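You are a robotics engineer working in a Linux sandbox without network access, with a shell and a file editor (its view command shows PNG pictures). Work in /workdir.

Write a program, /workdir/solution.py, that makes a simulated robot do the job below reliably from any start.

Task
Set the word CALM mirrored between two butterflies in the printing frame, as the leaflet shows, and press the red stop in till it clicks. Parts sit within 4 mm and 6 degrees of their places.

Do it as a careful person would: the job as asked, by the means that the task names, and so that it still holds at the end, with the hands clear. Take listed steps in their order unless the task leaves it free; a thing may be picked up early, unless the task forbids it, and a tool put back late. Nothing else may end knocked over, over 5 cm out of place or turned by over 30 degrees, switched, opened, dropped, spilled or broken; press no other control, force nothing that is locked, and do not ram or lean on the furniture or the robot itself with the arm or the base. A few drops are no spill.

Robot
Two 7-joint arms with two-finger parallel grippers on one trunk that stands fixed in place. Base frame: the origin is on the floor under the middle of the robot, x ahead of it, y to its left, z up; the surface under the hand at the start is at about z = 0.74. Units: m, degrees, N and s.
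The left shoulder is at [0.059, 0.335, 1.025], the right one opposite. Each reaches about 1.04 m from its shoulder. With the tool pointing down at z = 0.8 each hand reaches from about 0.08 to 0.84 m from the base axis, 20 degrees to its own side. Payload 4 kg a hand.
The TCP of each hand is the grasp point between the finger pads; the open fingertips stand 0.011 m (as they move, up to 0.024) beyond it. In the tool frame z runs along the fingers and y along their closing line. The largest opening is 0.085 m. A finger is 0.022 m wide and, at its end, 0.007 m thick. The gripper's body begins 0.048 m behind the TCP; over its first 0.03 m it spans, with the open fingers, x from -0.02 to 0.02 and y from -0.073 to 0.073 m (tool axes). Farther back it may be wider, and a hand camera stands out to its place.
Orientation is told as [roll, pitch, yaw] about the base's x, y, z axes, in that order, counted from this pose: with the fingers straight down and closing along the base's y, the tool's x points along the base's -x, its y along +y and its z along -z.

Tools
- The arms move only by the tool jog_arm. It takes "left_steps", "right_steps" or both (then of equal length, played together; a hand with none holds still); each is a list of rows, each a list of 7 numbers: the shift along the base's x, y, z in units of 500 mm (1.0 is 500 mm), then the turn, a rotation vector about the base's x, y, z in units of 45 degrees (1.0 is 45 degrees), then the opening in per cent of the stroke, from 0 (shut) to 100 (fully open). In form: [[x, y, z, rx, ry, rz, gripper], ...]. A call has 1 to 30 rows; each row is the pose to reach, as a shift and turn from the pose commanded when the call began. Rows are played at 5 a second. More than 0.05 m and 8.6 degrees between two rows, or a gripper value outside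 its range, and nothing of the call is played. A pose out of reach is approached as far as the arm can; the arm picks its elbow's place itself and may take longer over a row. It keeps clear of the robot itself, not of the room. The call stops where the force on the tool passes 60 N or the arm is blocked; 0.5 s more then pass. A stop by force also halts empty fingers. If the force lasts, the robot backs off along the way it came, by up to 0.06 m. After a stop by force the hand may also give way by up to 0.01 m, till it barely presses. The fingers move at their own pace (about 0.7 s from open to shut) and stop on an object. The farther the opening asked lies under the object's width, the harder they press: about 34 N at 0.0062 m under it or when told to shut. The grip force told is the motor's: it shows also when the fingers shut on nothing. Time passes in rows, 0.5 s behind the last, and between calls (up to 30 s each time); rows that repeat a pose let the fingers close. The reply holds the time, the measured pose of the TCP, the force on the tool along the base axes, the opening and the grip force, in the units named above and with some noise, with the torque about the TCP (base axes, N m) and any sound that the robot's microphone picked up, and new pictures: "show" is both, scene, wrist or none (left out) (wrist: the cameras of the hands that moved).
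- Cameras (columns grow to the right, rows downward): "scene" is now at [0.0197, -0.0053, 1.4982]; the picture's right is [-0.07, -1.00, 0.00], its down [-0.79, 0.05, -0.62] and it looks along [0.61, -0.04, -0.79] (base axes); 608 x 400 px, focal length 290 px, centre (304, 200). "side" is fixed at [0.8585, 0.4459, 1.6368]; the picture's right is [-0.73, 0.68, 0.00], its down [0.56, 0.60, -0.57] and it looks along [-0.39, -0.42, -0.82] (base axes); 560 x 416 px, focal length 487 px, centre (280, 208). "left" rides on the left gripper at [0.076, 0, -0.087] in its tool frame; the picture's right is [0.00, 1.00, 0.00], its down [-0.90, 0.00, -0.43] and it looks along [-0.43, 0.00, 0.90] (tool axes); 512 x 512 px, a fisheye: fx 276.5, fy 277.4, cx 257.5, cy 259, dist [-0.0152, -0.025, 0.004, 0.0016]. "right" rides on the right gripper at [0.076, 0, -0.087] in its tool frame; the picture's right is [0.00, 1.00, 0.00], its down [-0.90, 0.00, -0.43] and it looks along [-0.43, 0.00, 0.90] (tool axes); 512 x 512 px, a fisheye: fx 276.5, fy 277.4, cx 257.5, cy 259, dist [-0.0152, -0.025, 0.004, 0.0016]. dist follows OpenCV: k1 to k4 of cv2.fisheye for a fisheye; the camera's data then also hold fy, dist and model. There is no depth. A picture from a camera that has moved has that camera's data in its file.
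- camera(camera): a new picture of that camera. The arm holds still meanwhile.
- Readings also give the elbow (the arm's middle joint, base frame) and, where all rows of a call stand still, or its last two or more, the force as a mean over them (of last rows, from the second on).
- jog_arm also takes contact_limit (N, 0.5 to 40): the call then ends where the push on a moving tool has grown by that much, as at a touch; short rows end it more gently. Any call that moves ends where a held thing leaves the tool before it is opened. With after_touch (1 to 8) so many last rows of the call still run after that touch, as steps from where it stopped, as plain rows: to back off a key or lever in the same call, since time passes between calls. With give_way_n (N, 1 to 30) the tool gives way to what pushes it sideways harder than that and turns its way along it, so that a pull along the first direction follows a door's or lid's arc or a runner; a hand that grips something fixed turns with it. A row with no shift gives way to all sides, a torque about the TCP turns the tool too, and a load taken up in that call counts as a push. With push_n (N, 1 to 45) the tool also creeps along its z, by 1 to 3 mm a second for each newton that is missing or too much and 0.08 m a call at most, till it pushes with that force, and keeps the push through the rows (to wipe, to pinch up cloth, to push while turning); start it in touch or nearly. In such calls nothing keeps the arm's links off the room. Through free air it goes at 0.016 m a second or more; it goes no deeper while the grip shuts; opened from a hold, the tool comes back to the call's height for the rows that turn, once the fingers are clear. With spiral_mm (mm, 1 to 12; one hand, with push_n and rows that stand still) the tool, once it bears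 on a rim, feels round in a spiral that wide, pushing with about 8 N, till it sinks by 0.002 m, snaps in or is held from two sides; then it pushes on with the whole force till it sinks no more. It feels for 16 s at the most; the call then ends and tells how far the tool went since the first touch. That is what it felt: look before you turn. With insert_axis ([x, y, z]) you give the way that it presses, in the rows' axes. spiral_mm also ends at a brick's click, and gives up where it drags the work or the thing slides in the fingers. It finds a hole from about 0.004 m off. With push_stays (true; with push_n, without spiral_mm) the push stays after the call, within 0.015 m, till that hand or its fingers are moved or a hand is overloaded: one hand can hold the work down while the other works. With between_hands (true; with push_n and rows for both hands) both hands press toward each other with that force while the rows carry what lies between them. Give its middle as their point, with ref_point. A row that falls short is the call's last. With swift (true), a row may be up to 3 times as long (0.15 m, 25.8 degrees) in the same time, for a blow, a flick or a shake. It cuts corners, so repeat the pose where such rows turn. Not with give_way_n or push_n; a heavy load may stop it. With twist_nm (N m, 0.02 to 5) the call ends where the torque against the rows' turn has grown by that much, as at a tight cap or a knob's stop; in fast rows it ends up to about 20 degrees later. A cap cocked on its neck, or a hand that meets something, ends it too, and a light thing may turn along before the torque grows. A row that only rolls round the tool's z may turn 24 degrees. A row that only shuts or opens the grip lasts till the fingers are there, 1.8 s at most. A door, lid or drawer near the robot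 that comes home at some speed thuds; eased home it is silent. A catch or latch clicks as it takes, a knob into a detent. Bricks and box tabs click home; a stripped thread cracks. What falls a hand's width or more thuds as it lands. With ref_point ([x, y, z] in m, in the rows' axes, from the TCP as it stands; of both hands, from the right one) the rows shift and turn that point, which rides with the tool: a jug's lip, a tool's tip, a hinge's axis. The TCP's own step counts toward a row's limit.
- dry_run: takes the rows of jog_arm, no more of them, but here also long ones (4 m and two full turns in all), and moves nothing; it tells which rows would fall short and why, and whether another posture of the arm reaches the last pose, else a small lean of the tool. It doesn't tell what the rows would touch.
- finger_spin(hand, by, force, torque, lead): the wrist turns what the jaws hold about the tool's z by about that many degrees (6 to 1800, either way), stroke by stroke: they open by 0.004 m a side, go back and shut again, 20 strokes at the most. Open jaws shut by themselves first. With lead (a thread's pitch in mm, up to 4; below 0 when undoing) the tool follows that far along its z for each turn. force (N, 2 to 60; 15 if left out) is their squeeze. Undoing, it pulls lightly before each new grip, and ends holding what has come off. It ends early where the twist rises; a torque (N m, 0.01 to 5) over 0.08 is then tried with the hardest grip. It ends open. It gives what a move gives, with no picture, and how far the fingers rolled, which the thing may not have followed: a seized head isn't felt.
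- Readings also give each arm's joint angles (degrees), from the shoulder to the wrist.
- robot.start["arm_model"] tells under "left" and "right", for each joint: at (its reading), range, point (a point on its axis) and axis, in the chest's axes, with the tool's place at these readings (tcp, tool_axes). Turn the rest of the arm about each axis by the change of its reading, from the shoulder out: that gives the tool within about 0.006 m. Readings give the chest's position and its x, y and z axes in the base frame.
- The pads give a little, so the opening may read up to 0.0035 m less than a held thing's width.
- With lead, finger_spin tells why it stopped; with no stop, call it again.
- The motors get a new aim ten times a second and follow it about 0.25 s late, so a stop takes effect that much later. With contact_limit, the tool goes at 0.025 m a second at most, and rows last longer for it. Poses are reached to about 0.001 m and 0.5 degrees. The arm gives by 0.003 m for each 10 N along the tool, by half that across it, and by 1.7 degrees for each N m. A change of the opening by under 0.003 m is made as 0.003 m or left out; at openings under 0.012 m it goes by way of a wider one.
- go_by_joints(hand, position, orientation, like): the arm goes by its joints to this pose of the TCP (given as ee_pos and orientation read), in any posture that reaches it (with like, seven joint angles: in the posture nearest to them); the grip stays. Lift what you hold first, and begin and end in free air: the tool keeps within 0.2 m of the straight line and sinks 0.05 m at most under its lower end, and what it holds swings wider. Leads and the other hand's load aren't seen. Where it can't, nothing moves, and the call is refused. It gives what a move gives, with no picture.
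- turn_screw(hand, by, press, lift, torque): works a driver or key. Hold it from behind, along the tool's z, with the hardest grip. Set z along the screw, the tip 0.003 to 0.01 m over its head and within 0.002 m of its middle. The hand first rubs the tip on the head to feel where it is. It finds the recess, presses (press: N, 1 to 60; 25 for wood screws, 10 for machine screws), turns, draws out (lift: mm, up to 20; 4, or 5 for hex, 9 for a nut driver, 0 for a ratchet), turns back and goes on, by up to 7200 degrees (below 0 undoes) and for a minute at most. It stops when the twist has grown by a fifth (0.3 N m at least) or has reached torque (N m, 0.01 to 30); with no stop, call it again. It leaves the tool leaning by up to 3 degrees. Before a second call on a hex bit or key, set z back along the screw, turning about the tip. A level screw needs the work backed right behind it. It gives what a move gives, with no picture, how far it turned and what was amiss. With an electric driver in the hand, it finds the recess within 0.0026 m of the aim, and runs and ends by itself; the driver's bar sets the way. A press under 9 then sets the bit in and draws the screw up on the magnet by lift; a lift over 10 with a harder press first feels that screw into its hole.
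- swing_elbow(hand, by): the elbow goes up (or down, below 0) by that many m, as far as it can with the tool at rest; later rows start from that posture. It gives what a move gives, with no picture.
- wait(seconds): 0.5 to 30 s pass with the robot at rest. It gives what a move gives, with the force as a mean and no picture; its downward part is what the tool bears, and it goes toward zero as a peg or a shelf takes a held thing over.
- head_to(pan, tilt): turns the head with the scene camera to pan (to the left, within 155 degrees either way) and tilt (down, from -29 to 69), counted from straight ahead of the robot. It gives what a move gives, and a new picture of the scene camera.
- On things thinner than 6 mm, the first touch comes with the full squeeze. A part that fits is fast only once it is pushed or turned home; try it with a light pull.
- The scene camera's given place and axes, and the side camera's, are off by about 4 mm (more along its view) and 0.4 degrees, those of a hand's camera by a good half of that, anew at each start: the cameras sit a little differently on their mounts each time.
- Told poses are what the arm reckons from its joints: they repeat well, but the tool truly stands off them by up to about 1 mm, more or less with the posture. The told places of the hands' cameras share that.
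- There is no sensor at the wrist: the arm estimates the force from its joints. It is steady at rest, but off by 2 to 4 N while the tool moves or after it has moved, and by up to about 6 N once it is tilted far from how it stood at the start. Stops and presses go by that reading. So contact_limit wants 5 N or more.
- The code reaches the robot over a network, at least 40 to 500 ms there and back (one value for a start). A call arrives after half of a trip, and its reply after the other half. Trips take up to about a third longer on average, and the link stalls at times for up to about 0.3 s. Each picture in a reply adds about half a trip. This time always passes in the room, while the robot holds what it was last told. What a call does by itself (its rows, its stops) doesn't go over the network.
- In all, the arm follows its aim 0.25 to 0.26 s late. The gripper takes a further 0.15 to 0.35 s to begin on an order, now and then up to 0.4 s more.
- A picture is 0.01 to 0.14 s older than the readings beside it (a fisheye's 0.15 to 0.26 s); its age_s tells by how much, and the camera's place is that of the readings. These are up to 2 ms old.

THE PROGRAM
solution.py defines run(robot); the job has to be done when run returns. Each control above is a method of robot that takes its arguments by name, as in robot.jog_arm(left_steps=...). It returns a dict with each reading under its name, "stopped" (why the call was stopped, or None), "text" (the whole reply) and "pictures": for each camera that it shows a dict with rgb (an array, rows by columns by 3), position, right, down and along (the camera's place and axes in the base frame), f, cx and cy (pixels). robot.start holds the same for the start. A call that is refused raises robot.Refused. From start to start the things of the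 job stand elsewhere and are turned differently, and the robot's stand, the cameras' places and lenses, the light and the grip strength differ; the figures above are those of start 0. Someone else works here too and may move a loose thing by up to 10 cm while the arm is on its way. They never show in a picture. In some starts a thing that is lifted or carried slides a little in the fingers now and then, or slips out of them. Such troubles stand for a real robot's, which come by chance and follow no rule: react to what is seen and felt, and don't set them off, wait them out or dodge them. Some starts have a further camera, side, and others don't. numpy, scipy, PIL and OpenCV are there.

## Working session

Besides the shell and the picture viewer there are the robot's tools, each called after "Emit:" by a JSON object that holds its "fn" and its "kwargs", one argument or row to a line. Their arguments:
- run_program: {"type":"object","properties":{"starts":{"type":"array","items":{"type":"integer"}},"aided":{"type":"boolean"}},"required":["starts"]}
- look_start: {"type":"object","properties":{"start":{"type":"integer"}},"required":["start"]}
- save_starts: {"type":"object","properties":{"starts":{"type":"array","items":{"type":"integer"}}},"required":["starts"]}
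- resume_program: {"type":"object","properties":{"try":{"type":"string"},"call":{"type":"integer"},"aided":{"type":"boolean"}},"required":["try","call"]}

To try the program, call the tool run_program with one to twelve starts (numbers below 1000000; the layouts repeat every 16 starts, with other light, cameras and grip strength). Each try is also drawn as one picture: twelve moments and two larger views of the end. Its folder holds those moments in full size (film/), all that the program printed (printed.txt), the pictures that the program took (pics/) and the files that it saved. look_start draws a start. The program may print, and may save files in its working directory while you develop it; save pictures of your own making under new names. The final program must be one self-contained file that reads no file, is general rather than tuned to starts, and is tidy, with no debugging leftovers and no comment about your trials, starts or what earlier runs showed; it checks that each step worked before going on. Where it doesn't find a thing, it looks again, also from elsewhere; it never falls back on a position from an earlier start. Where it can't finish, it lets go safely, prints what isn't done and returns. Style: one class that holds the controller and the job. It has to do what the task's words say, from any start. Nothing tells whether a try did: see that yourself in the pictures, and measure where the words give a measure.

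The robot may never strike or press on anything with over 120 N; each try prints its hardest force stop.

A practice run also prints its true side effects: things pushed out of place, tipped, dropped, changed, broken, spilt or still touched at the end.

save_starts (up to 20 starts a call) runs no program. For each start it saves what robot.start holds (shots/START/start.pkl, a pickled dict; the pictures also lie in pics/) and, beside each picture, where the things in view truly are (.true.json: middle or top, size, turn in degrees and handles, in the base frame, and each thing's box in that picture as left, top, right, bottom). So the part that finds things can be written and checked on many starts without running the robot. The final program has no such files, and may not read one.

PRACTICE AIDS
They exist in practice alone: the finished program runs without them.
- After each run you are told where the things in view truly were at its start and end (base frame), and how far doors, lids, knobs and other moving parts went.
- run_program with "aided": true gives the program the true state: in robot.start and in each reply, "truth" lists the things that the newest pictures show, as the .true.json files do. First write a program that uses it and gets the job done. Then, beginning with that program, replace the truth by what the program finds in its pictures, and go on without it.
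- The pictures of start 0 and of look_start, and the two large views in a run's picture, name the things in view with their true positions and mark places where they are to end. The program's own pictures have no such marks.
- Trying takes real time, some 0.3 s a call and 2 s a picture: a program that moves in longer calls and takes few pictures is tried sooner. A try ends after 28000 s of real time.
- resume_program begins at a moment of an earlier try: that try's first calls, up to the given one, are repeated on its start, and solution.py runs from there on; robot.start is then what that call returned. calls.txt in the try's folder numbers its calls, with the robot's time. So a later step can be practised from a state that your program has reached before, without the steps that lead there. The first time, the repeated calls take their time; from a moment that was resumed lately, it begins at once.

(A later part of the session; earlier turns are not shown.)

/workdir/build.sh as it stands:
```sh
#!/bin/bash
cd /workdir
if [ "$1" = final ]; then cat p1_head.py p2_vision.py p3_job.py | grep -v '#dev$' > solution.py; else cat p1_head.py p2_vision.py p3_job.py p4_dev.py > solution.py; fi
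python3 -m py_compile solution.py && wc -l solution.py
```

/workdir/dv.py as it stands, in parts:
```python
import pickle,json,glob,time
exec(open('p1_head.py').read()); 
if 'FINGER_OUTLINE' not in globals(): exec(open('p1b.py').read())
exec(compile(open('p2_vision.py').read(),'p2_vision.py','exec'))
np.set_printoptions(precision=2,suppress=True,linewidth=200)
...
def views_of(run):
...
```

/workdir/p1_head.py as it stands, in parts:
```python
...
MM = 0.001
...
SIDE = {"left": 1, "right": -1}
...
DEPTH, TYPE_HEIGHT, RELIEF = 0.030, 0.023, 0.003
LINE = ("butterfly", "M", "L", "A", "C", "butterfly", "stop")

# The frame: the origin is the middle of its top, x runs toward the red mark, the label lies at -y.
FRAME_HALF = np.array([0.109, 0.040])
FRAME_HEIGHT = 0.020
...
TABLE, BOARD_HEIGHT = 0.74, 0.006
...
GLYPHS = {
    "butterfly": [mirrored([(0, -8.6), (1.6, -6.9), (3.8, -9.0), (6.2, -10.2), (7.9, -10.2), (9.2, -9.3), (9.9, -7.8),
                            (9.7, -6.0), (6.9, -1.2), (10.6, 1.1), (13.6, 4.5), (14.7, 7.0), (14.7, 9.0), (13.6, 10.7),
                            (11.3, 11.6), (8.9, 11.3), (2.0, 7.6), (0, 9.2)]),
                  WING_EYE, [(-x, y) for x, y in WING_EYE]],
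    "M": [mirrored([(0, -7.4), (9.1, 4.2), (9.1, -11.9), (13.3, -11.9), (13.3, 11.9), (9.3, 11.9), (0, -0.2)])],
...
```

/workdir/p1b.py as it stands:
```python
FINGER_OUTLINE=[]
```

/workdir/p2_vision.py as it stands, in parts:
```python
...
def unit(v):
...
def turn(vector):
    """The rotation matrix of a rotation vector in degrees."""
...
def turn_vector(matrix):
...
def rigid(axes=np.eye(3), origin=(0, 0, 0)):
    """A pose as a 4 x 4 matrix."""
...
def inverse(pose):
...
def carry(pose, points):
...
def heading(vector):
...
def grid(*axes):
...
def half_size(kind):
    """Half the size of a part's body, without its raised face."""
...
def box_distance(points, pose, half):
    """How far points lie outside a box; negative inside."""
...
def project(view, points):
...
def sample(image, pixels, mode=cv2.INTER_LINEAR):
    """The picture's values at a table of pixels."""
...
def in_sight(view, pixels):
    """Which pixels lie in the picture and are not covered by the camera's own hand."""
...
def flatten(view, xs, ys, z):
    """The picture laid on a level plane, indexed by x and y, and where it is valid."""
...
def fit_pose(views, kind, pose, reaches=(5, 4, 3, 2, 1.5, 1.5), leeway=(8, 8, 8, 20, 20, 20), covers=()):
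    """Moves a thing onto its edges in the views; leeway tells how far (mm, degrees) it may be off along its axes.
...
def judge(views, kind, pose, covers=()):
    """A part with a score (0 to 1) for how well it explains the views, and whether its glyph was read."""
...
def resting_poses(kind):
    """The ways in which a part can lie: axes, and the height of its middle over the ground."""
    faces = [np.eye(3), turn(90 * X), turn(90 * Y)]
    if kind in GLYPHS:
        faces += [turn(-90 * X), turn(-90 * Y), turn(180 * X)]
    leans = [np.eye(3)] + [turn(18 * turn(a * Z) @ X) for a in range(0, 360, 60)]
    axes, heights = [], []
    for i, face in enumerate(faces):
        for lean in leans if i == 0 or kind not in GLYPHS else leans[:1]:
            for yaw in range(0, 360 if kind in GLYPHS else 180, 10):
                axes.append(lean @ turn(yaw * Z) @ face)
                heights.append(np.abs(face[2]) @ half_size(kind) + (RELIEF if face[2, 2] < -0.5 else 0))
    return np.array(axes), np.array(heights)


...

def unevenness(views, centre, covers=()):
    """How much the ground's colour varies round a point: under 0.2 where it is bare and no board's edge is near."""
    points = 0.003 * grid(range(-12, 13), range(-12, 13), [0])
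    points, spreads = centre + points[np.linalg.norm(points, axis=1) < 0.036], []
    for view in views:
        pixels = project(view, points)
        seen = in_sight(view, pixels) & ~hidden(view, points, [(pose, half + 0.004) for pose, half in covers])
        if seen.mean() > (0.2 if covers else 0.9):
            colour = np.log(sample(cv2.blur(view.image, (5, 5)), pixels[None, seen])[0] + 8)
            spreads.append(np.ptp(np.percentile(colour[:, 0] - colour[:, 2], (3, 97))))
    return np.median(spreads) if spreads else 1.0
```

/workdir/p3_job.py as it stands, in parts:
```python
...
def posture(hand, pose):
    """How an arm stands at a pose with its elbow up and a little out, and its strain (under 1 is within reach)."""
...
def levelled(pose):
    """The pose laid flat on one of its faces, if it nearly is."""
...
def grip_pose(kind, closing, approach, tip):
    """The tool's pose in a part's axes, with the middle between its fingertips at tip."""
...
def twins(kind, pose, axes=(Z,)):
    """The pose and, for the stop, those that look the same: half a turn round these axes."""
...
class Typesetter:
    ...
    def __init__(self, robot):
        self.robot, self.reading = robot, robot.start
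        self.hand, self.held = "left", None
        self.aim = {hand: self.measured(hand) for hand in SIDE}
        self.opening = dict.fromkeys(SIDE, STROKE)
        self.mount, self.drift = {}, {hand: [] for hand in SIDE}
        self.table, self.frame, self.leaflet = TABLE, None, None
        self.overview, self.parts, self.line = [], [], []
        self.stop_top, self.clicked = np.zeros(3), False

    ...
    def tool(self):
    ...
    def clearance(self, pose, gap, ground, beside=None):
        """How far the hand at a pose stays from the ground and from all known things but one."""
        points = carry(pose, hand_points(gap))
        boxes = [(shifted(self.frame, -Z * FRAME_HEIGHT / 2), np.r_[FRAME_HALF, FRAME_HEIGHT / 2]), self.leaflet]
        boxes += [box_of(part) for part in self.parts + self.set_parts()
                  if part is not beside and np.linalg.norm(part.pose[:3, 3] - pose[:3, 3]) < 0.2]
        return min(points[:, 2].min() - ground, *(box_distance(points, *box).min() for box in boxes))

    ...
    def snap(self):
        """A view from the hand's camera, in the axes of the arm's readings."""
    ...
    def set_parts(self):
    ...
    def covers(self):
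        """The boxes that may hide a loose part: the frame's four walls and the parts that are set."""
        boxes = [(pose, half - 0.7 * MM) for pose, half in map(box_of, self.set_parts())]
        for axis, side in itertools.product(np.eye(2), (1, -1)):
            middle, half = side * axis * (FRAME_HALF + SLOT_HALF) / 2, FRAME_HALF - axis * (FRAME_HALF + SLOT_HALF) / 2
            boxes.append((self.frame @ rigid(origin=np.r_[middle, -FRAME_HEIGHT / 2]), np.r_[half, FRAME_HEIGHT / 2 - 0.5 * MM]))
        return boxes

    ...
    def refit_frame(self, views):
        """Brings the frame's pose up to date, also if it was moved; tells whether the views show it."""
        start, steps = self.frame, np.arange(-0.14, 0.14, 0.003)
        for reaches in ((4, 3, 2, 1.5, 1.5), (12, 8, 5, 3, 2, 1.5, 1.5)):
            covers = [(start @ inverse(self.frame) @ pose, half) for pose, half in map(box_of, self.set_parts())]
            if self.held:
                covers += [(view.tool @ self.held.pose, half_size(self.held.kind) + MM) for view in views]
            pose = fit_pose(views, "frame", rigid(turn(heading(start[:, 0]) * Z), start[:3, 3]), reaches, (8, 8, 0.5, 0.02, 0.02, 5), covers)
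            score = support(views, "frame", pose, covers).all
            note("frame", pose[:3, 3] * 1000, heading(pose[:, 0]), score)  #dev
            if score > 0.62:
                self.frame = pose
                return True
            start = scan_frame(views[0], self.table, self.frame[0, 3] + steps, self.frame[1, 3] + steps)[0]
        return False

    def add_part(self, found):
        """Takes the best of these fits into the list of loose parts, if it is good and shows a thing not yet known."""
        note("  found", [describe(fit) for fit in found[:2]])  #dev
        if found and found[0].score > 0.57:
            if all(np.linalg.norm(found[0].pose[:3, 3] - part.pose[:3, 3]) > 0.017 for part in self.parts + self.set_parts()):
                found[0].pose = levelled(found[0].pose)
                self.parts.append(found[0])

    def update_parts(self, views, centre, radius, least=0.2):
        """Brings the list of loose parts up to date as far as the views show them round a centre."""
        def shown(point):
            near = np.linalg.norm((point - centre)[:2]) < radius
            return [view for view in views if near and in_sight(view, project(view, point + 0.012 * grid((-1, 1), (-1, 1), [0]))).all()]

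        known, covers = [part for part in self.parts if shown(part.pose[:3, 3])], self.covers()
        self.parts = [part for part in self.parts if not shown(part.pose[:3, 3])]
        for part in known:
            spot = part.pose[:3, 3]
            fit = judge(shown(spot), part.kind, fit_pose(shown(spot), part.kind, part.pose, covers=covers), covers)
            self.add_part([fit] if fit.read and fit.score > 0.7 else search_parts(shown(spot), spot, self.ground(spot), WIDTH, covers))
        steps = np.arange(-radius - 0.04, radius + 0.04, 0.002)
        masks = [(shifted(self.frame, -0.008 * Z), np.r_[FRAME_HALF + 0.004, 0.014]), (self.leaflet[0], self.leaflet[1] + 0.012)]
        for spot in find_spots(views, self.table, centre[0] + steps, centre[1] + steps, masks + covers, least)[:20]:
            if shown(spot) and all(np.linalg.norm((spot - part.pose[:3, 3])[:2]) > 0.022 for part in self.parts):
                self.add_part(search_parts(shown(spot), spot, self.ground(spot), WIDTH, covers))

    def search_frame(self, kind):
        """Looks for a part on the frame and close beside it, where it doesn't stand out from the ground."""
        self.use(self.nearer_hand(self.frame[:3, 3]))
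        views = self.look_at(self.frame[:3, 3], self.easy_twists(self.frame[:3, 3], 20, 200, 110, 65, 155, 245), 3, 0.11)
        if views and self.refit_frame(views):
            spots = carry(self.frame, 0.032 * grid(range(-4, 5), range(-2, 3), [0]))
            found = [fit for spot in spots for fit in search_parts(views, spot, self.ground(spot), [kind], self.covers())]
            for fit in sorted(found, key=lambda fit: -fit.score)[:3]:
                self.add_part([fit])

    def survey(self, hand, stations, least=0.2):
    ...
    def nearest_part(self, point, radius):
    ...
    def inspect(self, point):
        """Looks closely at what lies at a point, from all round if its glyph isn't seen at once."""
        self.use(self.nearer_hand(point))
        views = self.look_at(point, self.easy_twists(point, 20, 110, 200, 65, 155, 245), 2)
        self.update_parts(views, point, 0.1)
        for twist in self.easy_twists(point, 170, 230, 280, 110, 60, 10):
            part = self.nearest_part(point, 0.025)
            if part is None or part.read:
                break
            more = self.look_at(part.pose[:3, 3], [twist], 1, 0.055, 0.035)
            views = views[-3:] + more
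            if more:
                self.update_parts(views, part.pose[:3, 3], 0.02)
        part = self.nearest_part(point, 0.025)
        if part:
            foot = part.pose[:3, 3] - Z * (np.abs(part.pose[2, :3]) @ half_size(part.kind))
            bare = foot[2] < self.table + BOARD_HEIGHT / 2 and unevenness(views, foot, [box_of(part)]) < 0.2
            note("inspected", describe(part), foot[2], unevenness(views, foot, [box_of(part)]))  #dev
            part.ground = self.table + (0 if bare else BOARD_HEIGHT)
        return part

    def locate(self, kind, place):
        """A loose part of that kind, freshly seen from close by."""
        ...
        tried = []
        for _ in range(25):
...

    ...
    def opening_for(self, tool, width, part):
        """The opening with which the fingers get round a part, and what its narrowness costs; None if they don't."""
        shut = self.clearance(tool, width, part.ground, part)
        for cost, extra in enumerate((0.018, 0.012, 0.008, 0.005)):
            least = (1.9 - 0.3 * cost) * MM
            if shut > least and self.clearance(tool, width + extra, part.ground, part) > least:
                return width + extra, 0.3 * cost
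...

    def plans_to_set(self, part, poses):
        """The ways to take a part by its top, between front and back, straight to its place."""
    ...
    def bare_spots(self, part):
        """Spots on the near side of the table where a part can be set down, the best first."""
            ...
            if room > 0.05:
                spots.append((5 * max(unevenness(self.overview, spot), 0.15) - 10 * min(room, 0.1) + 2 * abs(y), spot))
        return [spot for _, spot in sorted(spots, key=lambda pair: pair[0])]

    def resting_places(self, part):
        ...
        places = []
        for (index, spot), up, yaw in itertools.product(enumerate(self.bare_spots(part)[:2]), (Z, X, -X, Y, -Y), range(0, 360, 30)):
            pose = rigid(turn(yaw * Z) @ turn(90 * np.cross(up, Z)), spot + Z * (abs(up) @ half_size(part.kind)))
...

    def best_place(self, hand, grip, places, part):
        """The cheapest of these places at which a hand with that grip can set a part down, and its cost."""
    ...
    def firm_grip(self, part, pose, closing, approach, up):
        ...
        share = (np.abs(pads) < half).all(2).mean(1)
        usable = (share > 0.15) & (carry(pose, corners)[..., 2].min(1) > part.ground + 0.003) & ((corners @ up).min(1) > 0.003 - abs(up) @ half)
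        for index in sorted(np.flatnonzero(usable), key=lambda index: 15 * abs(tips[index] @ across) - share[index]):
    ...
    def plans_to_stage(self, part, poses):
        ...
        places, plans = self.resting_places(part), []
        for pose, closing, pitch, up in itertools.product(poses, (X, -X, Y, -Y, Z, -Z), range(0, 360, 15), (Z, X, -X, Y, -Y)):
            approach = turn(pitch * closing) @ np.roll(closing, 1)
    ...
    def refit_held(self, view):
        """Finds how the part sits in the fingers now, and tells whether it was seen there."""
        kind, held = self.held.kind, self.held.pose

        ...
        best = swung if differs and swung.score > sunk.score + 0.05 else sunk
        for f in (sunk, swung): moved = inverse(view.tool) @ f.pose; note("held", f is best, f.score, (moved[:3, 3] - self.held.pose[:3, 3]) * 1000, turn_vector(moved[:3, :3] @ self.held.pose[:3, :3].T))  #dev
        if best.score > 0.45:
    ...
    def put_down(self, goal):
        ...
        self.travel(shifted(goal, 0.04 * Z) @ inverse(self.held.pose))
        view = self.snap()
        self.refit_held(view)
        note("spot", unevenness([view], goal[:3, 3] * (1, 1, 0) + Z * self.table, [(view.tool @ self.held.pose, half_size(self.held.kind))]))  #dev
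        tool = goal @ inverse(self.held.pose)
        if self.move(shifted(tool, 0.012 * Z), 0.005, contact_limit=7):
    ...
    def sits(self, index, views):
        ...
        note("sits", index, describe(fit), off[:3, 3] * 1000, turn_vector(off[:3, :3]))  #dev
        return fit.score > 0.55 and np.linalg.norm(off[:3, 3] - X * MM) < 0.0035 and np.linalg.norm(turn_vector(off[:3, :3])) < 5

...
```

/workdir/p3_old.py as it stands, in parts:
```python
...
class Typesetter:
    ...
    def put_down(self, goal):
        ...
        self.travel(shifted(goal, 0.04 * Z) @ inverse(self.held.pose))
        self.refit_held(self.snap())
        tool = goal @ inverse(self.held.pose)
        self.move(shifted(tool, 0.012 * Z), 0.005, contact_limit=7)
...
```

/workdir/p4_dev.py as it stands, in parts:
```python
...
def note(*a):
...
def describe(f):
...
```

```bash
cd /workdir && cat > ed.py <<'EOF'
class F:
    def __init__(s,p): s.p=p; s.t=open(p).read()
    def rep(s,a,b):
        assert s.t.count(a)>=1,a
        s.t=s.t.replace(a,b); return s
    def block(s,start,end,new):
        i=s.t.index(start); j=s.t.index(end,i) if end else len(s.t)
        s.t=s.t[:i]+new+s.t[j:]; return s
    def save(s): open(s.p,'w').write(s.t)
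EOF
python3 - <<'EOF'
from ed import F
v=F('p2_vision.py')
v.block("def unevenness(",None,'''def ground_colours(views, centre, radius):
    """Points on a level disc, and for each view how much redder than the table they look (nan where it doesn't show them)."""
    disc = centre + radius / 15 * np.array([cell for cell in grid(range(-15, 16), range(-15, 16), [0]) if cell @ cell <= 225])
    points, found = np.vstack([disc, centre + 0.02 * grid(range(-12, 13), range(-12, 13), [0])]), []
    for view in views:
        pixels = project(view, points)
        colour = np.log(sample(cv2.blur(view.image, (5, 5)), pixels[None])[0] + 8)
        warmth = np.where(in_sight(view, pixels), colour[:, 0] - colour[:, 2], np.nan)
        if np.isfinite(warmth[len(disc):]).any():
            found.append(warmth[:len(disc)] - np.nanpercentile(warmth[len(disc):], 75))
    return disc, np.reshape(found, (-1, len(disc)))


def find_board(views, centre):
    """The box of the piece of board that lies near a point on the table, if any does."""
    disc, warmth = ground_colours(views, centre + Z * BOARD_HEIGHT, 0.055)
    grey = (warmth < -0.2).sum(0) > (warmth >= -0.2).sum(0)
    if grey.sum() < 6:
        return None
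    middle, size, yaw = cv2.minAreaRect(disc[grey, :2].astype(np.float32))
    return rigid(turn(yaw * Z), (*middle, centre[2])), np.array([size[0] / 2 + 0.003, size[1] / 2 + 0.003, BOARD_HEIGHT])


def clutter(views, centre):
    """The share of the ground round a point that doesn't look like bare table."""
    shares = [np.mean(np.abs(warmth) > 0.2) for warmth in ground_colours(views, centre, 0.04)[1] if np.isfinite(warmth).mean() > 0.9]
    return np.median(shares) if shares else 0.2
''')
v.rep('''    faces = [np.eye(3), turn(90 * X), turn(90 * Y)]
    if kind in GLYPHS:
        faces += [turn(-90 * X), turn(-90 * Y), turn(180 * X)]
''','''    faces = [turn(face) for face in FACES[:6 if kind in GLYPHS else 3]]
''')
v.save()
h=F('p1_head.py')
h.rep('''"butterfly", "stop")
''','''"butterfly", "stop")
# The turns that bring each of a part's six faces up.
FACES = (0 * Z, 90 * X, 90 * Y, -90 * X, -90 * Y, 180 * X)
''').save()
s=F('p3_job.py')
s.rep("self.table, self.frame, self.leaflet = TABLE, None, None","self.table, self.frame, self.leaflet, self.board = TABLE, None, None, None")
s.rep('''FRAME_HEIGHT / 2]), self.leaflet]
''','''FRAME_HEIGHT / 2]), self.leaflet, self.board]
''')
s.rep("*(box_distance(points, *box).min() for box in boxes))","*(box_distance(points, *box).min() for box in boxes if box))")
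s.rep('''"""The boxes that may hide a loose part: the frame's four walls and the parts that are set."""''','''"""The boxes that may hide a loose part: the parts that are set, the frame's four walls and the leaflet."""''')
s.rep('''FRAME_HEIGHT / 2 - 0.5 * MM]))
        return boxes''','''FRAME_HEIGHT / 2 - 0.5 * MM]))
        return boxes + [self.leaflet]''')
s.rep('''            pose = fit_pose(views, "frame", rigid(turn(heading(start[:, 0]) * Z), start[:3, 3]), reaches,''','''            level = rigid(turn(heading(start[:, 0]) * Z), (*start[:2, 3], self.table + FRAME_HEIGHT))
            pose = fit_pose(views, "frame", level, reaches,''')
s.block("    def add_part(self, found):","    def update_parts(",'''    def add_part(self, found):
        """Takes the best of these fits that is good and shows a thing not yet known into the list of loose parts."""
        note("  found", [describe(fit) for fit in found[:2]])  #dev
        for fit in found:
            new = all(np.linalg.norm(fit.pose[:3, 3] - part.pose[:3, 3]) > 0.017 for part in self.parts + self.set_parts())
            if new and fit.score > 0.57 and box_distance(fit.pose[:3, 3], *self.leaflet) > 0.008:
                fit.pose = levelled(fit.pose)
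                self.parts.append(fit)
                return

''')
s.rep('''            for fit in sorted(found, key=lambda fit: -fit.score)[:3]:
                self.add_part([fit])
''','''            self.add_part(sorted(found, key=lambda fit: -fit.score))
''')
s.block('''        part = self.nearest_part(point, 0.025)
        if part:
            foot''',"    def locate(",'''        self.board = find_board(views, np.r_[point[:2], self.table])
        note("inspected", self.nearest_part(point, 0.025) and describe(self.nearest_part(point, 0.025)), self.board and (self.board[0][:3, 3] - point, self.board[1], heading(self.board[0][:, 0])))  #dev
        return self.nearest_part(point, 0.025)

''')
s.rep("self.clearance(tool, width, part.ground, part)","self.clearance(tool, width, self.table, part)")
s.rep("self.clearance(tool, width + extra, part.ground, part)","self.clearance(tool, width + extra, self.table, part)")
s.rep("5 * max(unevenness(self.overview, spot), 0.15)","10 * clutter(self.overview, spot)")
s.block("        for (index, spot), up, yaw in itertools.product(enumerate(self.bare_spots","    def best_place(",'''        for (index, spot), face, yaw in itertools.product(enumerate(self.bare_spots(part)[:2]), FACES, range(0, 360, 30)):
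            up = turn(face)[2].round()
            pose = rigid(turn(yaw * Z) @ turn(face), spot + Z * (abs(up) @ half_size(part.kind)))
            if up[2] > 0:
                later = self.plans_to_set(Record(kind=part.kind), twins(part.kind, pose))
                cost = later[0].cost if later else 9
            else:
                side = X if up[2] else up
                grips = [grip_pose(part.kind, flip * np.cross(side, Z), -unit(side + Z * (1 + 2 * up[2])), 0 * Z) for flip in (1, -1)]
                cost = 10 - 10 * up[2] + 2 * min(posture(hand, pose @ grip).strain for hand in SIDE for grip in grips) ** 2
            places.append(Record(pose=pose, up=up, cost=cost + 0.3 * index))
        return places

''')
s.rep("usable = (share > 0.15) & (carry(pose, corners)[..., 2].min(1) > part.ground + 0.003)","usable = (share > 0.17) & (carry(pose, corners)[..., 2].min(1) > self.table + 0.003)")
s.rep('''        for pose, closing, pitch, up in itertools.product(poses, (X, -X, Y, -Y, Z, -Z), range(0, 360, 15), (Z, X, -X, Y, -Y)):''',
'''        ways = (X, -X, Y, -Y, Z, -Z)
        for pose, closing, pitch, up in itertools.product(poses, ways, range(0, 360, 15), ways):''')
s.block("        kind, held = self.held.kind, self.held.pose","        for f in (sunk, swung)",'''        kind, held = self.held.kind, view.tool @ self.held.pose
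        closing, upright = np.abs(self.held.pose[1, :3]), np.abs(held[2, :3])

        def fit(shift, pitch, leeway, swing):
            start = rigid(turn(pitch * view.tool[:3, 1]) @ held[:3, :3], held[:3, 3] + shift * MM)
            leeway = np.r_[0.5 * closing + leeway * (1 - closing), 0.05 + swing * closing]
            return judge([view], kind, fit_pose([view], kind, start, (8, 5, 3, 2, 1.5, 1.5), leeway))

        sunk = max((fit(-drop * Z, 0, 0.2 + 2 * upright, 0) for drop in (0, 4)), key=lambda fit: fit.score)
        swung = max((fit(view.tool[:3, :3] @ shift, pitch, 5, 10) for shift in (0 * Z, 5 * Z, 5 * X, -5 * X) for pitch in (0, -12, 12)),
                    key=lambda fit: fit.score)
        apart = inverse(sunk.pose) @ swung.pose
        differs = np.linalg.norm(apart[:3, 3]) > 0.005 or np.linalg.norm(turn_vector(apart[:3, :3])) > 5.5
        best = swung if swung.score > sunk.score + (0.07 if differs else 0.22) else sunk
''')
s.rep('''        note("spot", unevenness([view], goal[:3, 3] * (1, 1, 0) + Z * self.table, [(view.tool @ self.held.pose, half_size(self.held.kind))]))  #dev
''','')
s.rep('''        view = self.snap()
        self.refit_held(view)
''','''        self.refit_held(self.snap())
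''')
s.rep("return fit.score > 0.55 and np.linalg.norm(off","return fit.score > (0.55 if kind in GLYPHS else 0.45) and np.linalg.norm(off")
s.save()
EOF
cat > t20.py <<'EOF'
exec(open('dv.py').read())
import re
for run in ('018_start15','018_start12','018_start4'):
    V=views_of(run); log=open(glob.glob(f'runs/{run}/log.txt')[0]).read()
    tiles=[]
    for m in re.finditer(r'\[(\d+) \d+s\] inspected (\w+) [\d.*]+ \[([^\]]+)\]',log):
        c=int(m[1]); p=np.array(m[3].split(),float)/1000
        vs=[v for v in V if v.call<=c][-2:]
        b=find_board(vs,np.r_[p[:2],TABLE])
        st=np.arange(-0.07,0.07,0.0007); im=flatten(vs[0],p[0]+st,p[1]+st,TABLE+0.006)[0].clip(0,255).astype(np.uint8).copy()
        if b:
            q=carry(b[0],grid((-1,1),(-1,1),[0])[[0,1,3,2]]*b[1]); q=((q[:,:2]-p[:2]+0.07)/0.0007)[:,::-1]
            cv2.polylines(im,[q.round().astype(np.int32)],True,(0,255,0),1)
        cv2.putText(im,'%.2f'%clutter(vs,np.r_[p[:2],TABLE]),(2,12),0,0.45,(255,255,0),1)
        tiles.append(im)
    globals().setdefault('ALL',[]).extend(tiles)
while len(ALL)%8: ALL.append(ALL[0]*0)
save('v/a.png',np.vstack([np.hstack(ALL[i:i+8]) for i in range(0,len(ALL),8)]))
EOF
python3 t20.py; ./build.sh
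```

```text
1409 solution.py
```

View /workdir/v/a.png

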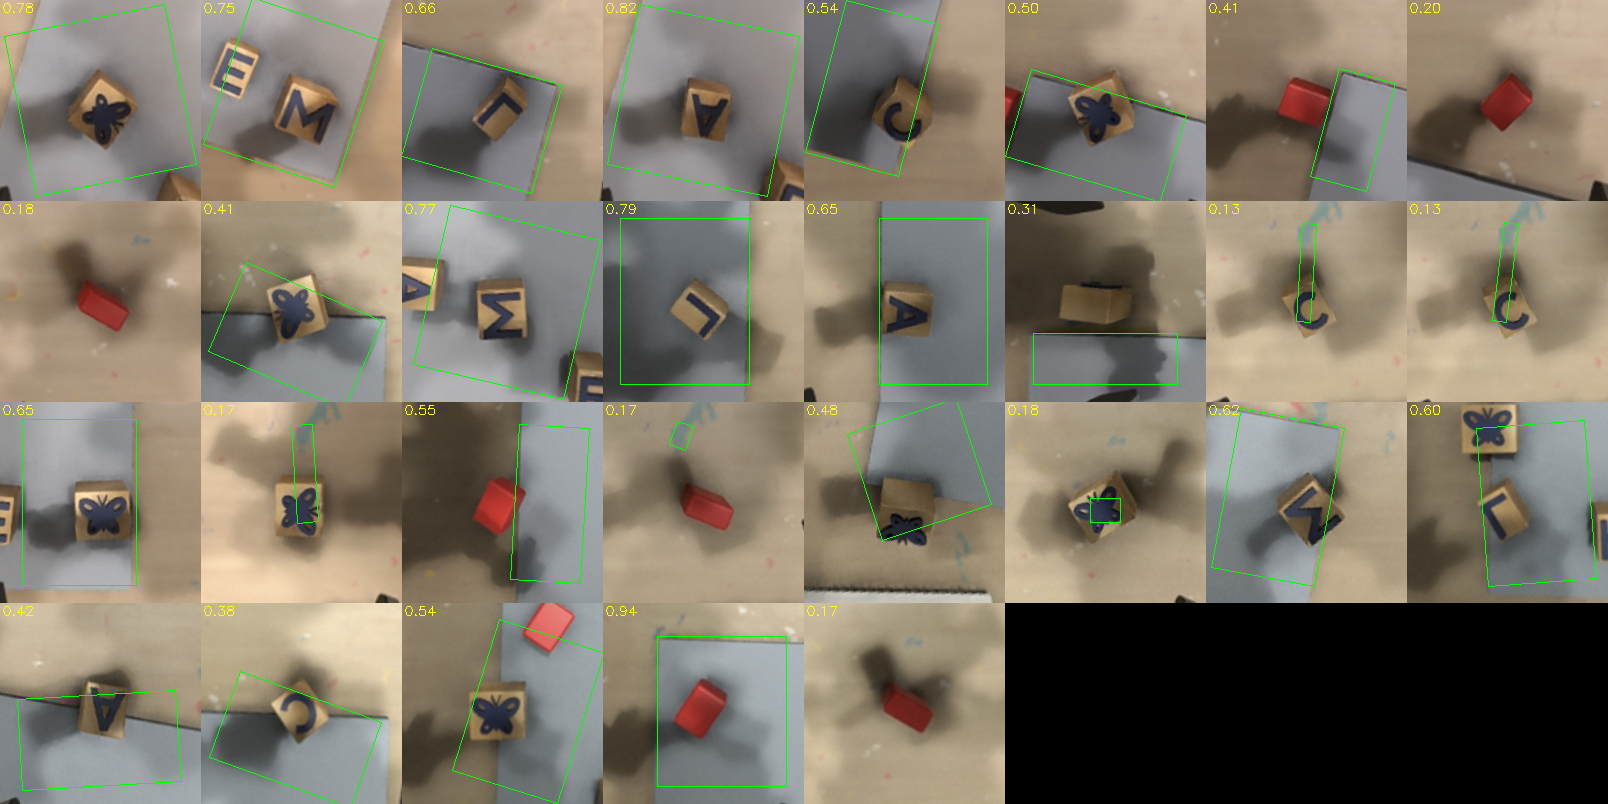

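```bash
cd /workdir && sed -i 's/if grey.sum() < 6:/if grey.sum() < 25:/' p2_vision.py && ./build.sh
```

```text
1409 solution.py
```

Emit:
{"fn": "run_program", "kwargs": {
  "starts": [0,1,2,5,14,11],
  "aided": true
}}

```text
start 0: the program ran to its end; ended at 738 s after 359 calls; force stops 0; side effects: none; picture: runs/019_start0/film.png
truly, at the start (base frame, m): printing frame middle [0.607, -0.094, 0.75], turned 155.0 degrees; butterfly ornament middle [0.694, 0.245, 0.757], turned -172.0 degrees; letter m block middle [0.507, 0.182, 0.758], turned 4.0 degrees; letter l block middle [0.556, -0.239, 0.758], turned -32.0 degrees; letter a block middle [0.551, 0.386, 0.757], turned 3.0 degrees; letter c block middle [0.485, -0.283, 0.758], turned -1.0 degrees; butterfly ornament middle [0.602, -0.432, 0.758], turned -114.0 degrees; end stop middle [0.531, -0.431, 0.754], turned 57.0 degrees; sorts board middle [0.589, -0.339, 0.743], turned -93.0 degrees; type board middle [0.581, 0.267, 0.743], turned -96.0 degrees; letter e block middle [0.633, 0.281, 0.758], turned -101.0 degrees; letter p block middle [0.642, -0.368, 0.758], turned -89.0 degrees; wood type leaflet middle [0.876, -0.065, 0.873], turned -87.0 degrees
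truly, at the end (base frame, m): printing frame middle [0.608, -0.094, 0.75], turned 155.0 degrees; butterfly ornament middle [0.554, -0.069, 0.762], turned 155.0 degrees; letter m block middle [0.648, -0.113, 0.762], turned 155.0 degrees; letter l block middle [0.625, -0.102, 0.762], turned 155.0 degrees; letter a block middle [0.604, -0.092, 0.762], turned 155.0 degrees; letter c block middle [0.581, -0.081, 0.762], turned 155.0 degrees; butterfly ornament middle [0.678, -0.127, 0.762], turned 155.0 degrees; end stop middle [0.53, -0.057, 0.762], turned -25.0 degrees; sorts board middle [0.589, -0.339, 0.743], turned -93.0 degrees; type board middle [0.581, 0.267, 0.743], turned -96.0 degrees; letter p block middle [0.642, -0.367, 0.758], turned -89.0 degrees; letter e block middle [0.633, 0.281, 0.758], turned -101.0 degrees
Trying again: the stop doesn't click this way up.
The line is set and the stop has clicked.
time [737.9, 359] cpu 44

start 1: the program ran to its end; ended at 699 s after 370 calls; force stops 0; side effects: type stop on the floor; picture: runs/019_start1/film.png
truly, at the start (base frame, m): printing frame middle [0.674, -0.058, 0.75], turned 131.0 degrees; butterfly ornament middle [0.755, 0.245, 0.752], turned 83.0 degrees; letter m block middle [0.6, 0.344, 0.752], turned 155.0 degrees; letter l block middle [0.573, -0.4, 0.758], turned 117.0 degrees; letter a block middle [0.522, 0.247, 0.758], turned 100.0 degrees; letter c block middle [0.748, -0.368, 0.756], turned 136.0 degrees; butterfly ornament middle [0.522, -0.453, 0.756], turned 79.0 degrees; end stop middle [0.652, -0.47, 0.754], turned -97.0 degrees; type board middle [0.613, 0.2, 0.743], turned -95.0 degrees; letter e block middle [0.665, 0.215, 0.758], turned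 -100.0 degrees; sorts board middle [0.63, -0.354, 0.743], turned -101.0 degrees
truly, at the end (base frame, m): printing frame middle [0.674, -0.058, 0.75], turned 131.0 degrees; butterfly ornament middle [0.725, -0.117, 0.762], turned 131.0 degrees; letter m block middle [0.704, -0.092, 0.762], turned 131.0 degrees; letter l block middle [0.686, -0.073, 0.762], turned 131.0 degrees; letter a block middle [0.671, -0.055, 0.762], turned 131.0 degrees; letter c block middle [0.655, -0.036, 0.762], turned 131.0 degrees; butterfly ornament middle [0.636, -0.014, 0.762], turned 131.0 degrees; end stop middle [0.007, -0.579, 0.008], turned 179.0 degrees; sorts board middle [0.63, -0.354, 0.743], turned -101.0 degrees; type board middle [0.613, 0.2, 0.743], turned -95.0 degrees; letter p block middle [0.68, -0.389, 0.758], turned -97.0 degrees; letter e block middle [0.665, 0.215, 0.758], turned -100.0 degrees
Trying again: the stop wasn't seen in the fingers.
Trying again: the stop wasn't seen in the fingers.
Trying again: the stop slipped out of the fingers.
Trying again: the stop doesn't click this way up.
Trying again: row 2 steps farther than a row can; nothing moved.
Trying again: row 2 steps farther than a row can; nothing moved.
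Trying again: row 2 steps farther than a row can; nothing moved.
Trying again: row 2 steps farther than a row can; nothing moved.
Not done: the stop couldn't be set. Still to be set: stop.
While clearing the hands: row 2 steps farther than a row can; nothing moved.
time [699.0, 365] cpu 57

start 2: the program ran to its end; ended at 502 s after 255 calls; force stops 0; side effects: none; picture: runs/019_start2/film.png
truly, at the start (base frame, m): printing frame middle [0.602, -0.124, 0.75], turned -10.0 degrees; butterfly ornament middle [0.602, 0.159, 0.758], turned -146.0 degrees; letter m block middle [0.635, 0.253, 0.758], turned -118.0 degrees; letter l block middle [0.478, -0.446, 0.758], turned 100.0 degrees; letter a block middle [0.495, 0.138, 0.758], turned -99.0 degrees; letter c block middle [0.501, -0.329, 0.758], turned 46.0 degrees; butterfly ornament middle [0.712, -0.365, 0.752], turned 87.0 degrees; end stop middle [0.548, -0.489, 0.754], turned -69.0 degrees; letter e block middle [0.628, 0.199, 0.758], turned -121.0 degrees; type board middle [0.574, 0.203, 0.743], turned -116.0 degrees; sorts board middle [0.569, -0.428, 0.743], turned -94.0 degrees; letter p block middle [0.622, -0.457, 0.758], turned -90.0 degrees
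truly, at the end (base frame, m): printing frame middle [0.601, -0.124, 0.75], turned -10.0 degrees; butterfly ornament middle [0.525, -0.111, 0.762], turned -10.0 degrees; letter m block middle [0.557, -0.117, 0.762], turned -10.0 degrees; letter l block middle [0.582, -0.121, 0.762], turned -10.0 degrees; letter a block middle [0.605, -0.125, 0.762], turned -10.0 degrees; letter c block middle [0.631, -0.129, 0.762], turned -10.0 degrees; butterfly ornament middle [0.659, -0.134, 0.762], turned -10.0 degrees; end stop middle [0.686, -0.139, 0.762], turned 170.0 degrees; sorts board middle [0.569, -0.428, 0.743], turned -94.0 degrees; letter p block middle [0.622, -0.457, 0.758], turned -90.0 degrees; type board middle [0.574, 0.203, 0.743], turned -116.0 degrees; letter e block middle [0.628, 0.199, 0.758], turned -121.0 degrees
The line is set and the stop has clicked.
time [502.3, 255] cpu 40

start 5: the program ran to its end; ended at 640 s after 343 calls; force stops 0; side effects: none; picture: runs/019_start5/film.png
truly, at the start (base frame, m): printing frame middle [0.705, -0.173, 0.75], turned 27.0 degrees; butterfly ornament middle [0.605, 0.123, 0.758], turned -84.0 degrees; letter m block middle [0.699, 0.18, 0.758], turned 156.0 degrees; letter l block middle [0.767, -0.526, 0.758], turned 139.0 degrees; letter a block middle [0.593, 0.202, 0.758], turned -130.0 degrees; letter c block middle [0.675, -0.481, 0.758], turned 8.0 degrees; butterfly ornament middle [0.627, -0.437, 0.758], turned -166.0 degrees; end stop middle [0.653, -0.58, 0.754], turned -55.0 degrees; type board middle [0.667, 0.111, 0.743], turned -97.0 degrees; letter e block middle [0.72, 0.125, 0.758], turned -102.0 degrees; sorts board middle [0.687, -0.458, 0.743], turned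 -71.0 degrees
truly, at the end (base frame, m): printing frame middle [0.705, -0.173, 0.75], turned 27.0 degrees; butterfly ornament middle [0.758, -0.147, 0.762], turned 27.0 degrees; letter m block middle [0.665, -0.193, 0.762], turned 27.0 degrees; letter l block middle [0.688, -0.182, 0.762], turned 27.0 degrees; letter a block middle [0.709, -0.171, 0.762], turned 27.0 degrees; letter c block middle [0.732, -0.16, 0.762], turned 27.0 degrees; butterfly ornament middle [0.636, -0.208, 0.762], turned 27.0 degrees; end stop middle [0.782, -0.135, 0.762], turned 26.0 degrees; sorts board middle [0.687, -0.458, 0.743], turned -71.0 degrees
The line is set and the stop has clicked.
time [640.3, 343] cpu 61

start 14: the program ran to its end; ended at 1796 s after 763 calls; force stops 0; side effects: none; picture: runs/019_start14/film.png
truly, at the start (base frame, m): printing frame middle [0.63, -0.07, 0.75], turned -86.0 degrees; butterfly ornament middle [0.609, 0.137, 0.758], turned -160.0 degrees; letter m block middle [0.52, 0.14, 0.758], turned 81.0 degrees; letter l block middle [0.634, -0.338, 0.758], turned 17.0 degrees; letter a block middle [0.59, 0.312, 0.758], turned -49.0 degrees; letter c block middle [0.579, -0.228, 0.752], turned 82.0 degrees; butterfly ornament middle [0.524, -0.358, 0.758], turned 36.0 degrees; end stop middle [0.57, -0.486, 0.751], turned -89.0 degrees; sorts board middle [0.575, -0.362, 0.743], turned -89.0 degrees; letter p block middle [0.63, -0.387, 0.758], turned -85.0 degrees; wood type leaflet middle [0.842, -0.126, 0.873], turned -89.0 degrees; type board middle [0.582, 0.236, 0.743], turned -97.0 degrees; letter e block middle [0.634, 0.249, 0.758], turned -102.0 degrees
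truly, at the end (base frame, m): printing frame middle [0.63, -0.069, 0.75], turned -86.0 degrees; butterfly ornament middle [0.626, 0.008, 0.762], turned -86.0 degrees; letter m block middle [0.627, -0.025, 0.762], turned -86.0 degrees; letter l block middle [0.629, -0.05, 0.762], turned -86.0 degrees; letter a block middle [0.631, -0.074, 0.762], turned -86.0 degrees; letter c block middle [0.632, -0.099, 0.762], turned -86.0 degrees; butterfly ornament middle [0.634, -0.128, 0.762], turned -86.0 degrees; end stop middle [0.635, -0.155, 0.762], turned -86.0 degrees; sorts board middle [0.575, -0.362, 0.743], turned -89.0 degrees; type board middle [0.582, 0.236, 0.743], turned -97.0 degrees; letter p block middle [0.63, -0.387, 0.758], turned -85.0 degrees; letter e block middle [0.634, 0.249, 0.758], turned -102.0 degrees
Trying again: the M slipped out of the fingers.
Trying again: the M wasn't found.
Trying again: the M slipped out of the fingers.
Trying again: the M wasn't found.
Trying again: the M wasn't found.
The line is set and the stop has clicked.
time [1795.6, 763] cpu 386

start 11: the program ran to its end; ended at 665 s after 332 calls; force stops 0; side effects: none; picture: runs/019_start11/film.png
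truly, at the start (base frame, m): printing frame middle [0.604, 0.007, 0.75], turned 68.0 degrees; butterfly ornament middle [0.63, 0.266, 0.758], turned -88.0 degrees; letter m block middle [0.699, 0.191, 0.756], turned -25.0 degrees; letter l block middle [0.669, -0.407, 0.756], turned -141.0 degrees; letter a block middle [0.496, 0.23, 0.758], turned -159.0 degrees; letter c block middle [0.559, -0.368, 0.758], turned 7.0 degrees; butterfly ornament middle [0.587, -0.265, 0.758], turned -47.0 degrees; end stop middle [0.512, -0.406, 0.754], turned -136.0 degrees; type board middle [0.573, 0.285, 0.743], turned -86.0 degrees; letter e block middle [0.621, 0.308, 0.758], turned -91.0 degrees; sorts board middle [0.561, -0.36, 0.743], turned -119.0 degrees; letter p block middle [0.597, -0.408, 0.758], turned -115.0 degrees
truly, at the end (base frame, m): printing frame middle [0.604, 0.007, 0.75], turned 68.0 degrees; butterfly ornament middle [0.627, 0.061, 0.762], turned 68.0 degrees; letter m block middle [0.587, -0.035, 0.762], turned 68.0 degrees; letter l block middle [0.596, -0.011, 0.762], turned 68.0 degrees; letter a block middle [0.606, 0.011, 0.762], turned 68.0 degrees; letter c block middle [0.615, 0.034, 0.762], turned 68.0 degrees; butterfly ornament middle [0.575, -0.065, 0.762], turned 68.0 degrees; end stop middle [0.637, 0.086, 0.762], turned -112.0 degrees; sorts board middle [0.561, -0.36, 0.743], turned -119.0 degrees; letter p block middle [0.597, -0.408, 0.758], turned -115.0 degrees; type board middle [0.573, 0.285, 0.743], turned -86.0 degrees; letter e block middle [0.621, 0.308, 0.758], turned -91.0 degrees
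Trying again: the C slipped out of the fingers.
Trying again: the stop slipped out of the fingers.
The line is set and the stop has clicked.
time [664.6, 332] cpu 63
```

```bash
cd /workdir && ls && wc -l p1_head.py p2_vision.py p3_job.py p4_dev.py && cat p1_head.py
```

```text
__pycache__
an_held.py
base.py
build.sh
camlib.py
dump.py
dv.py
ed.py
fitframe.py
lg.sh
mont.py
mounts.pkl
p1_head.py
p1b.py
p2_old.py
p2_vision.py
p3_job.py
p3_old.py
p4_dev.py
pics
runs
shots
solution.py
start0
t1.py
t10.py
t11.py
t12.py
t13.py
t14.py
t15.py
t16.py
t2.py
t20.py
t3.py
t4.py
t5.py
t6.py
t7.py
t8.py
t9.py
v
vis0.py
x14.pkl
   92 p1_head.py
  522 p2_vision.py
  754 p3_job.py
   41 p4_dev.py
 1409 total
"""Sets CALM, mirrored, between two butterflies in the printing frame and presses the red stop in.

Every thing is found by fitting its known shape to the edges in the hand cameras' pictures.
A part that lies on its side, or that no hand can take straight to its place, is first set
down upright on a bare spot of the table.  The stop looks alike from both ends but clicks only
one way up, so it is turned over if it stays silent.  Units: metres and degrees, unless marked as mm.
"""
import itertools
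from functools import lru_cache, partial
from types import SimpleNamespace as Record

import cv2
import numpy as np
from scipy import ndimage, sparse

MM = 0.001
X, Y, Z = np.eye(3)

# The robot.
SIDE = {"left": 1, "right": -1}
SHOULDER = {hand: np.array([0.06, side * 0.33, 1.025]) for hand, side in SIDE.items()}
UPPER_ARM, FOREARM, WRIST_TO_TCP = 0.421, 0.314, 0.31
TOOL_DOWN = np.diag([-1.0, 1.0, -1.0])
CAMERA_AT = np.array([0.076, 0.0, -0.087])
CAMERA_AXES = np.array([[0.0, -0.9026, -0.4305], [1.0, 0.0, 0.0], [0.0, -0.4305, 0.9026]])
STROKE = 0.085
FINGER_WIDTH = 0.022
# Outline of one open fingertip as its hand's camera sees it (mm, tool axes): from, to, outward.
FINGER_OUTLINE = [((9.1, 44.0, 10.7), (9.1, 48.0, 10.7), (1, 0, 0)), ((6.0, 42.7, 10.7), (-7.0, 42.7, 10.7), (0, -1, 0)),
                  ((-11.0, 43.0, 7.0), (-11.0, 43.0, -16.0), (0, -1, 0)), ((11.0, 49.5, 7.5), (11.0, 49.6, 2.5), (0, 1, 0))]

# The parts: x runs along the line, y up the letter, z out of the face; the origin is the body's middle.
WIDTH = {"butterfly": 0.034, "M": 0.031, "L": 0.020, "A": 0.027, "C": 0.024, "E": 0.022, "P": 0.026, "stop": 0.016}
DEPTH, TYPE_HEIGHT, RELIEF = 0.030, 0.023, 0.003
LINE = ("butterfly", "M", "L", "A", "C", "butterfly", "stop")
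# The turns that bring each of a part's six faces up.
FACES = (0 * Z, 90 * X, 90 * Y, -90 * X, -90 * Y, 180 * X)

# The frame: the origin is the middle of its top, x runs toward the red mark, the label lies at -y.
FRAME_HALF = np.array([0.109, 0.040])
FRAME_HEIGHT = 0.020
SLOT_HALF = np.array([0.094, 0.0155])
SLOT_DEPTH = 0.010
LABEL = [(-45.2, -34.1), (45.2, -34.1), (45.2, -21.9), (-45.2, -21.9)]
MARK = [(78.7, -32.2), (93.3, -32.2), (86.0, -19.4)]

# The table, as high as it is told, and the boards on it.
TABLE, BOARD_HEIGHT = 0.74, 0.006

# The leaflet: the origin is the middle of its lower edge, y runs away from the reader.
LEAFLET_HALF, LEAFLET_HEIGHT, LEAFLET_LEAN = 0.21, 0.265, 0.55


def arc(x, y, a, b, first, last, count):
    """Points on an ellipse."""
    return [(x + a * np.cos(t), y + b * np.sin(t)) for t in np.radians(np.linspace(first, last, count))]


def mirrored(half):
    """The closed outline of which one half is given."""
    return half + [(-x, y) for x, y in reversed(half) if x]


WING_EYE = [(10.9, 7.7), (9.3, 8.1), (7.6, 7.3), (6.5, 5.7), (6.5, 4.4), (8.0, 4.0), (9.7, 4.8), (10.9, 6.3)]
# The raised faces in mm: the outline, then its holes.
GLYPHS = {
    "butterfly": [mirrored([(0, -8.6), (1.6, -6.9), (3.8, -9.0), (6.2, -10.2), (7.9, -10.2), (9.2, -9.3), (9.9, -7.8),
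                            (9.7, -6.0), (6.9, -1.2), (10.6, 1.1), (13.6, 4.5), (14.7, 7.0), (14.7, 9.0), (13.6, 10.7),
                            (11.3, 11.6), (8.9, 11.3), (2.0, 7.6), (0, 9.2)]),
                  WING_EYE, [(-x, y) for x, y in WING_EYE]],
    "M": [mirrored([(0, -7.4), (9.1, 4.2), (9.1, -11.9), (13.3, -11.9), (13.3, 11.9), (9.3, 11.9), (0, -0.2)])],
    "L": [[(7.8, 11.9), (3.7, 11.9), (3.7, -7.7), (-7.7, -7.7), (-7.7, -11.9), (7.8, -11.9)]],
    "A": [mirrored([(4.6, -6.6), (6.8, -11.9), (11.1, -11.9), (2.2, 11.9)]), [(0, 5.2), (3.0, -2.3), (-3.0, -2.3)]],
    "C": [arc(-0.4, 0, 10.3, 11.9, -139, 139, 17) + arc(-0.4, 0, 6.1, 7.6, 142, -142, 13)],
    "E": [[(-8.8, 11.9), (-8.8, 7.7), (4.7, 7.7), (4.7, 2.1), (-6.8, 2.1), (-6.8, -2.1), (4.7, -2.1), (4.7, -7.7),
           (-8.8, -7.7), (-8.8, -11.9), (8.8, -11.9), (8.8, 11.9)]],
    "P": [arc(-0.8, 4.5, 9.9, 7.4, 90, 270, 11) + [(6.5, -2.9), (6.5, -11.9), (10.7, -11.9), (10.7, 11.9)],
          arc(-0.8, 4.5, 5.1, 3.2, 90, 270, 7) + [(6.4, 1.3), (6.4, 7.7)]],
}

# How the colour (r, g, b) changes across an edge, going outward; ANY takes every change.
ANY = (0.0, 0.0, 0.0)
INK_TO_WOOD = (1.0, 0.0, -0.6)
RED_TO_OTHER = (-1.0, 1.0, 0.0)
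LABEL_TO_FRAME = (-0.5, -0.5, 0.0)
FRAME_TO_TABLE = (1.0, 0.0, -0.3)
DARK_TO_LIGHT = (0.4, 0.4, 0.2)

# Where a hand looks down from, at first and when a part is missing: x, distance from the frame's middle, twist.
SURVEYS = (((0.56, 0.08, 20), (0.70, 0.22, 20), (0.68, 0.40, 20), (0.52, 0.32, 60)),
           ((0.45, 0.42, 200), (0.45, 0.2, 200), (0.66, 0.1, 130), (0.66, 0.32, 130)),
           ((0.42, 0.05, 30), (0.42, 0.3, 30), (0.6, 0.55, 30), (0.76, 0.35, 30), (0.76, 0.12, 30)))
```

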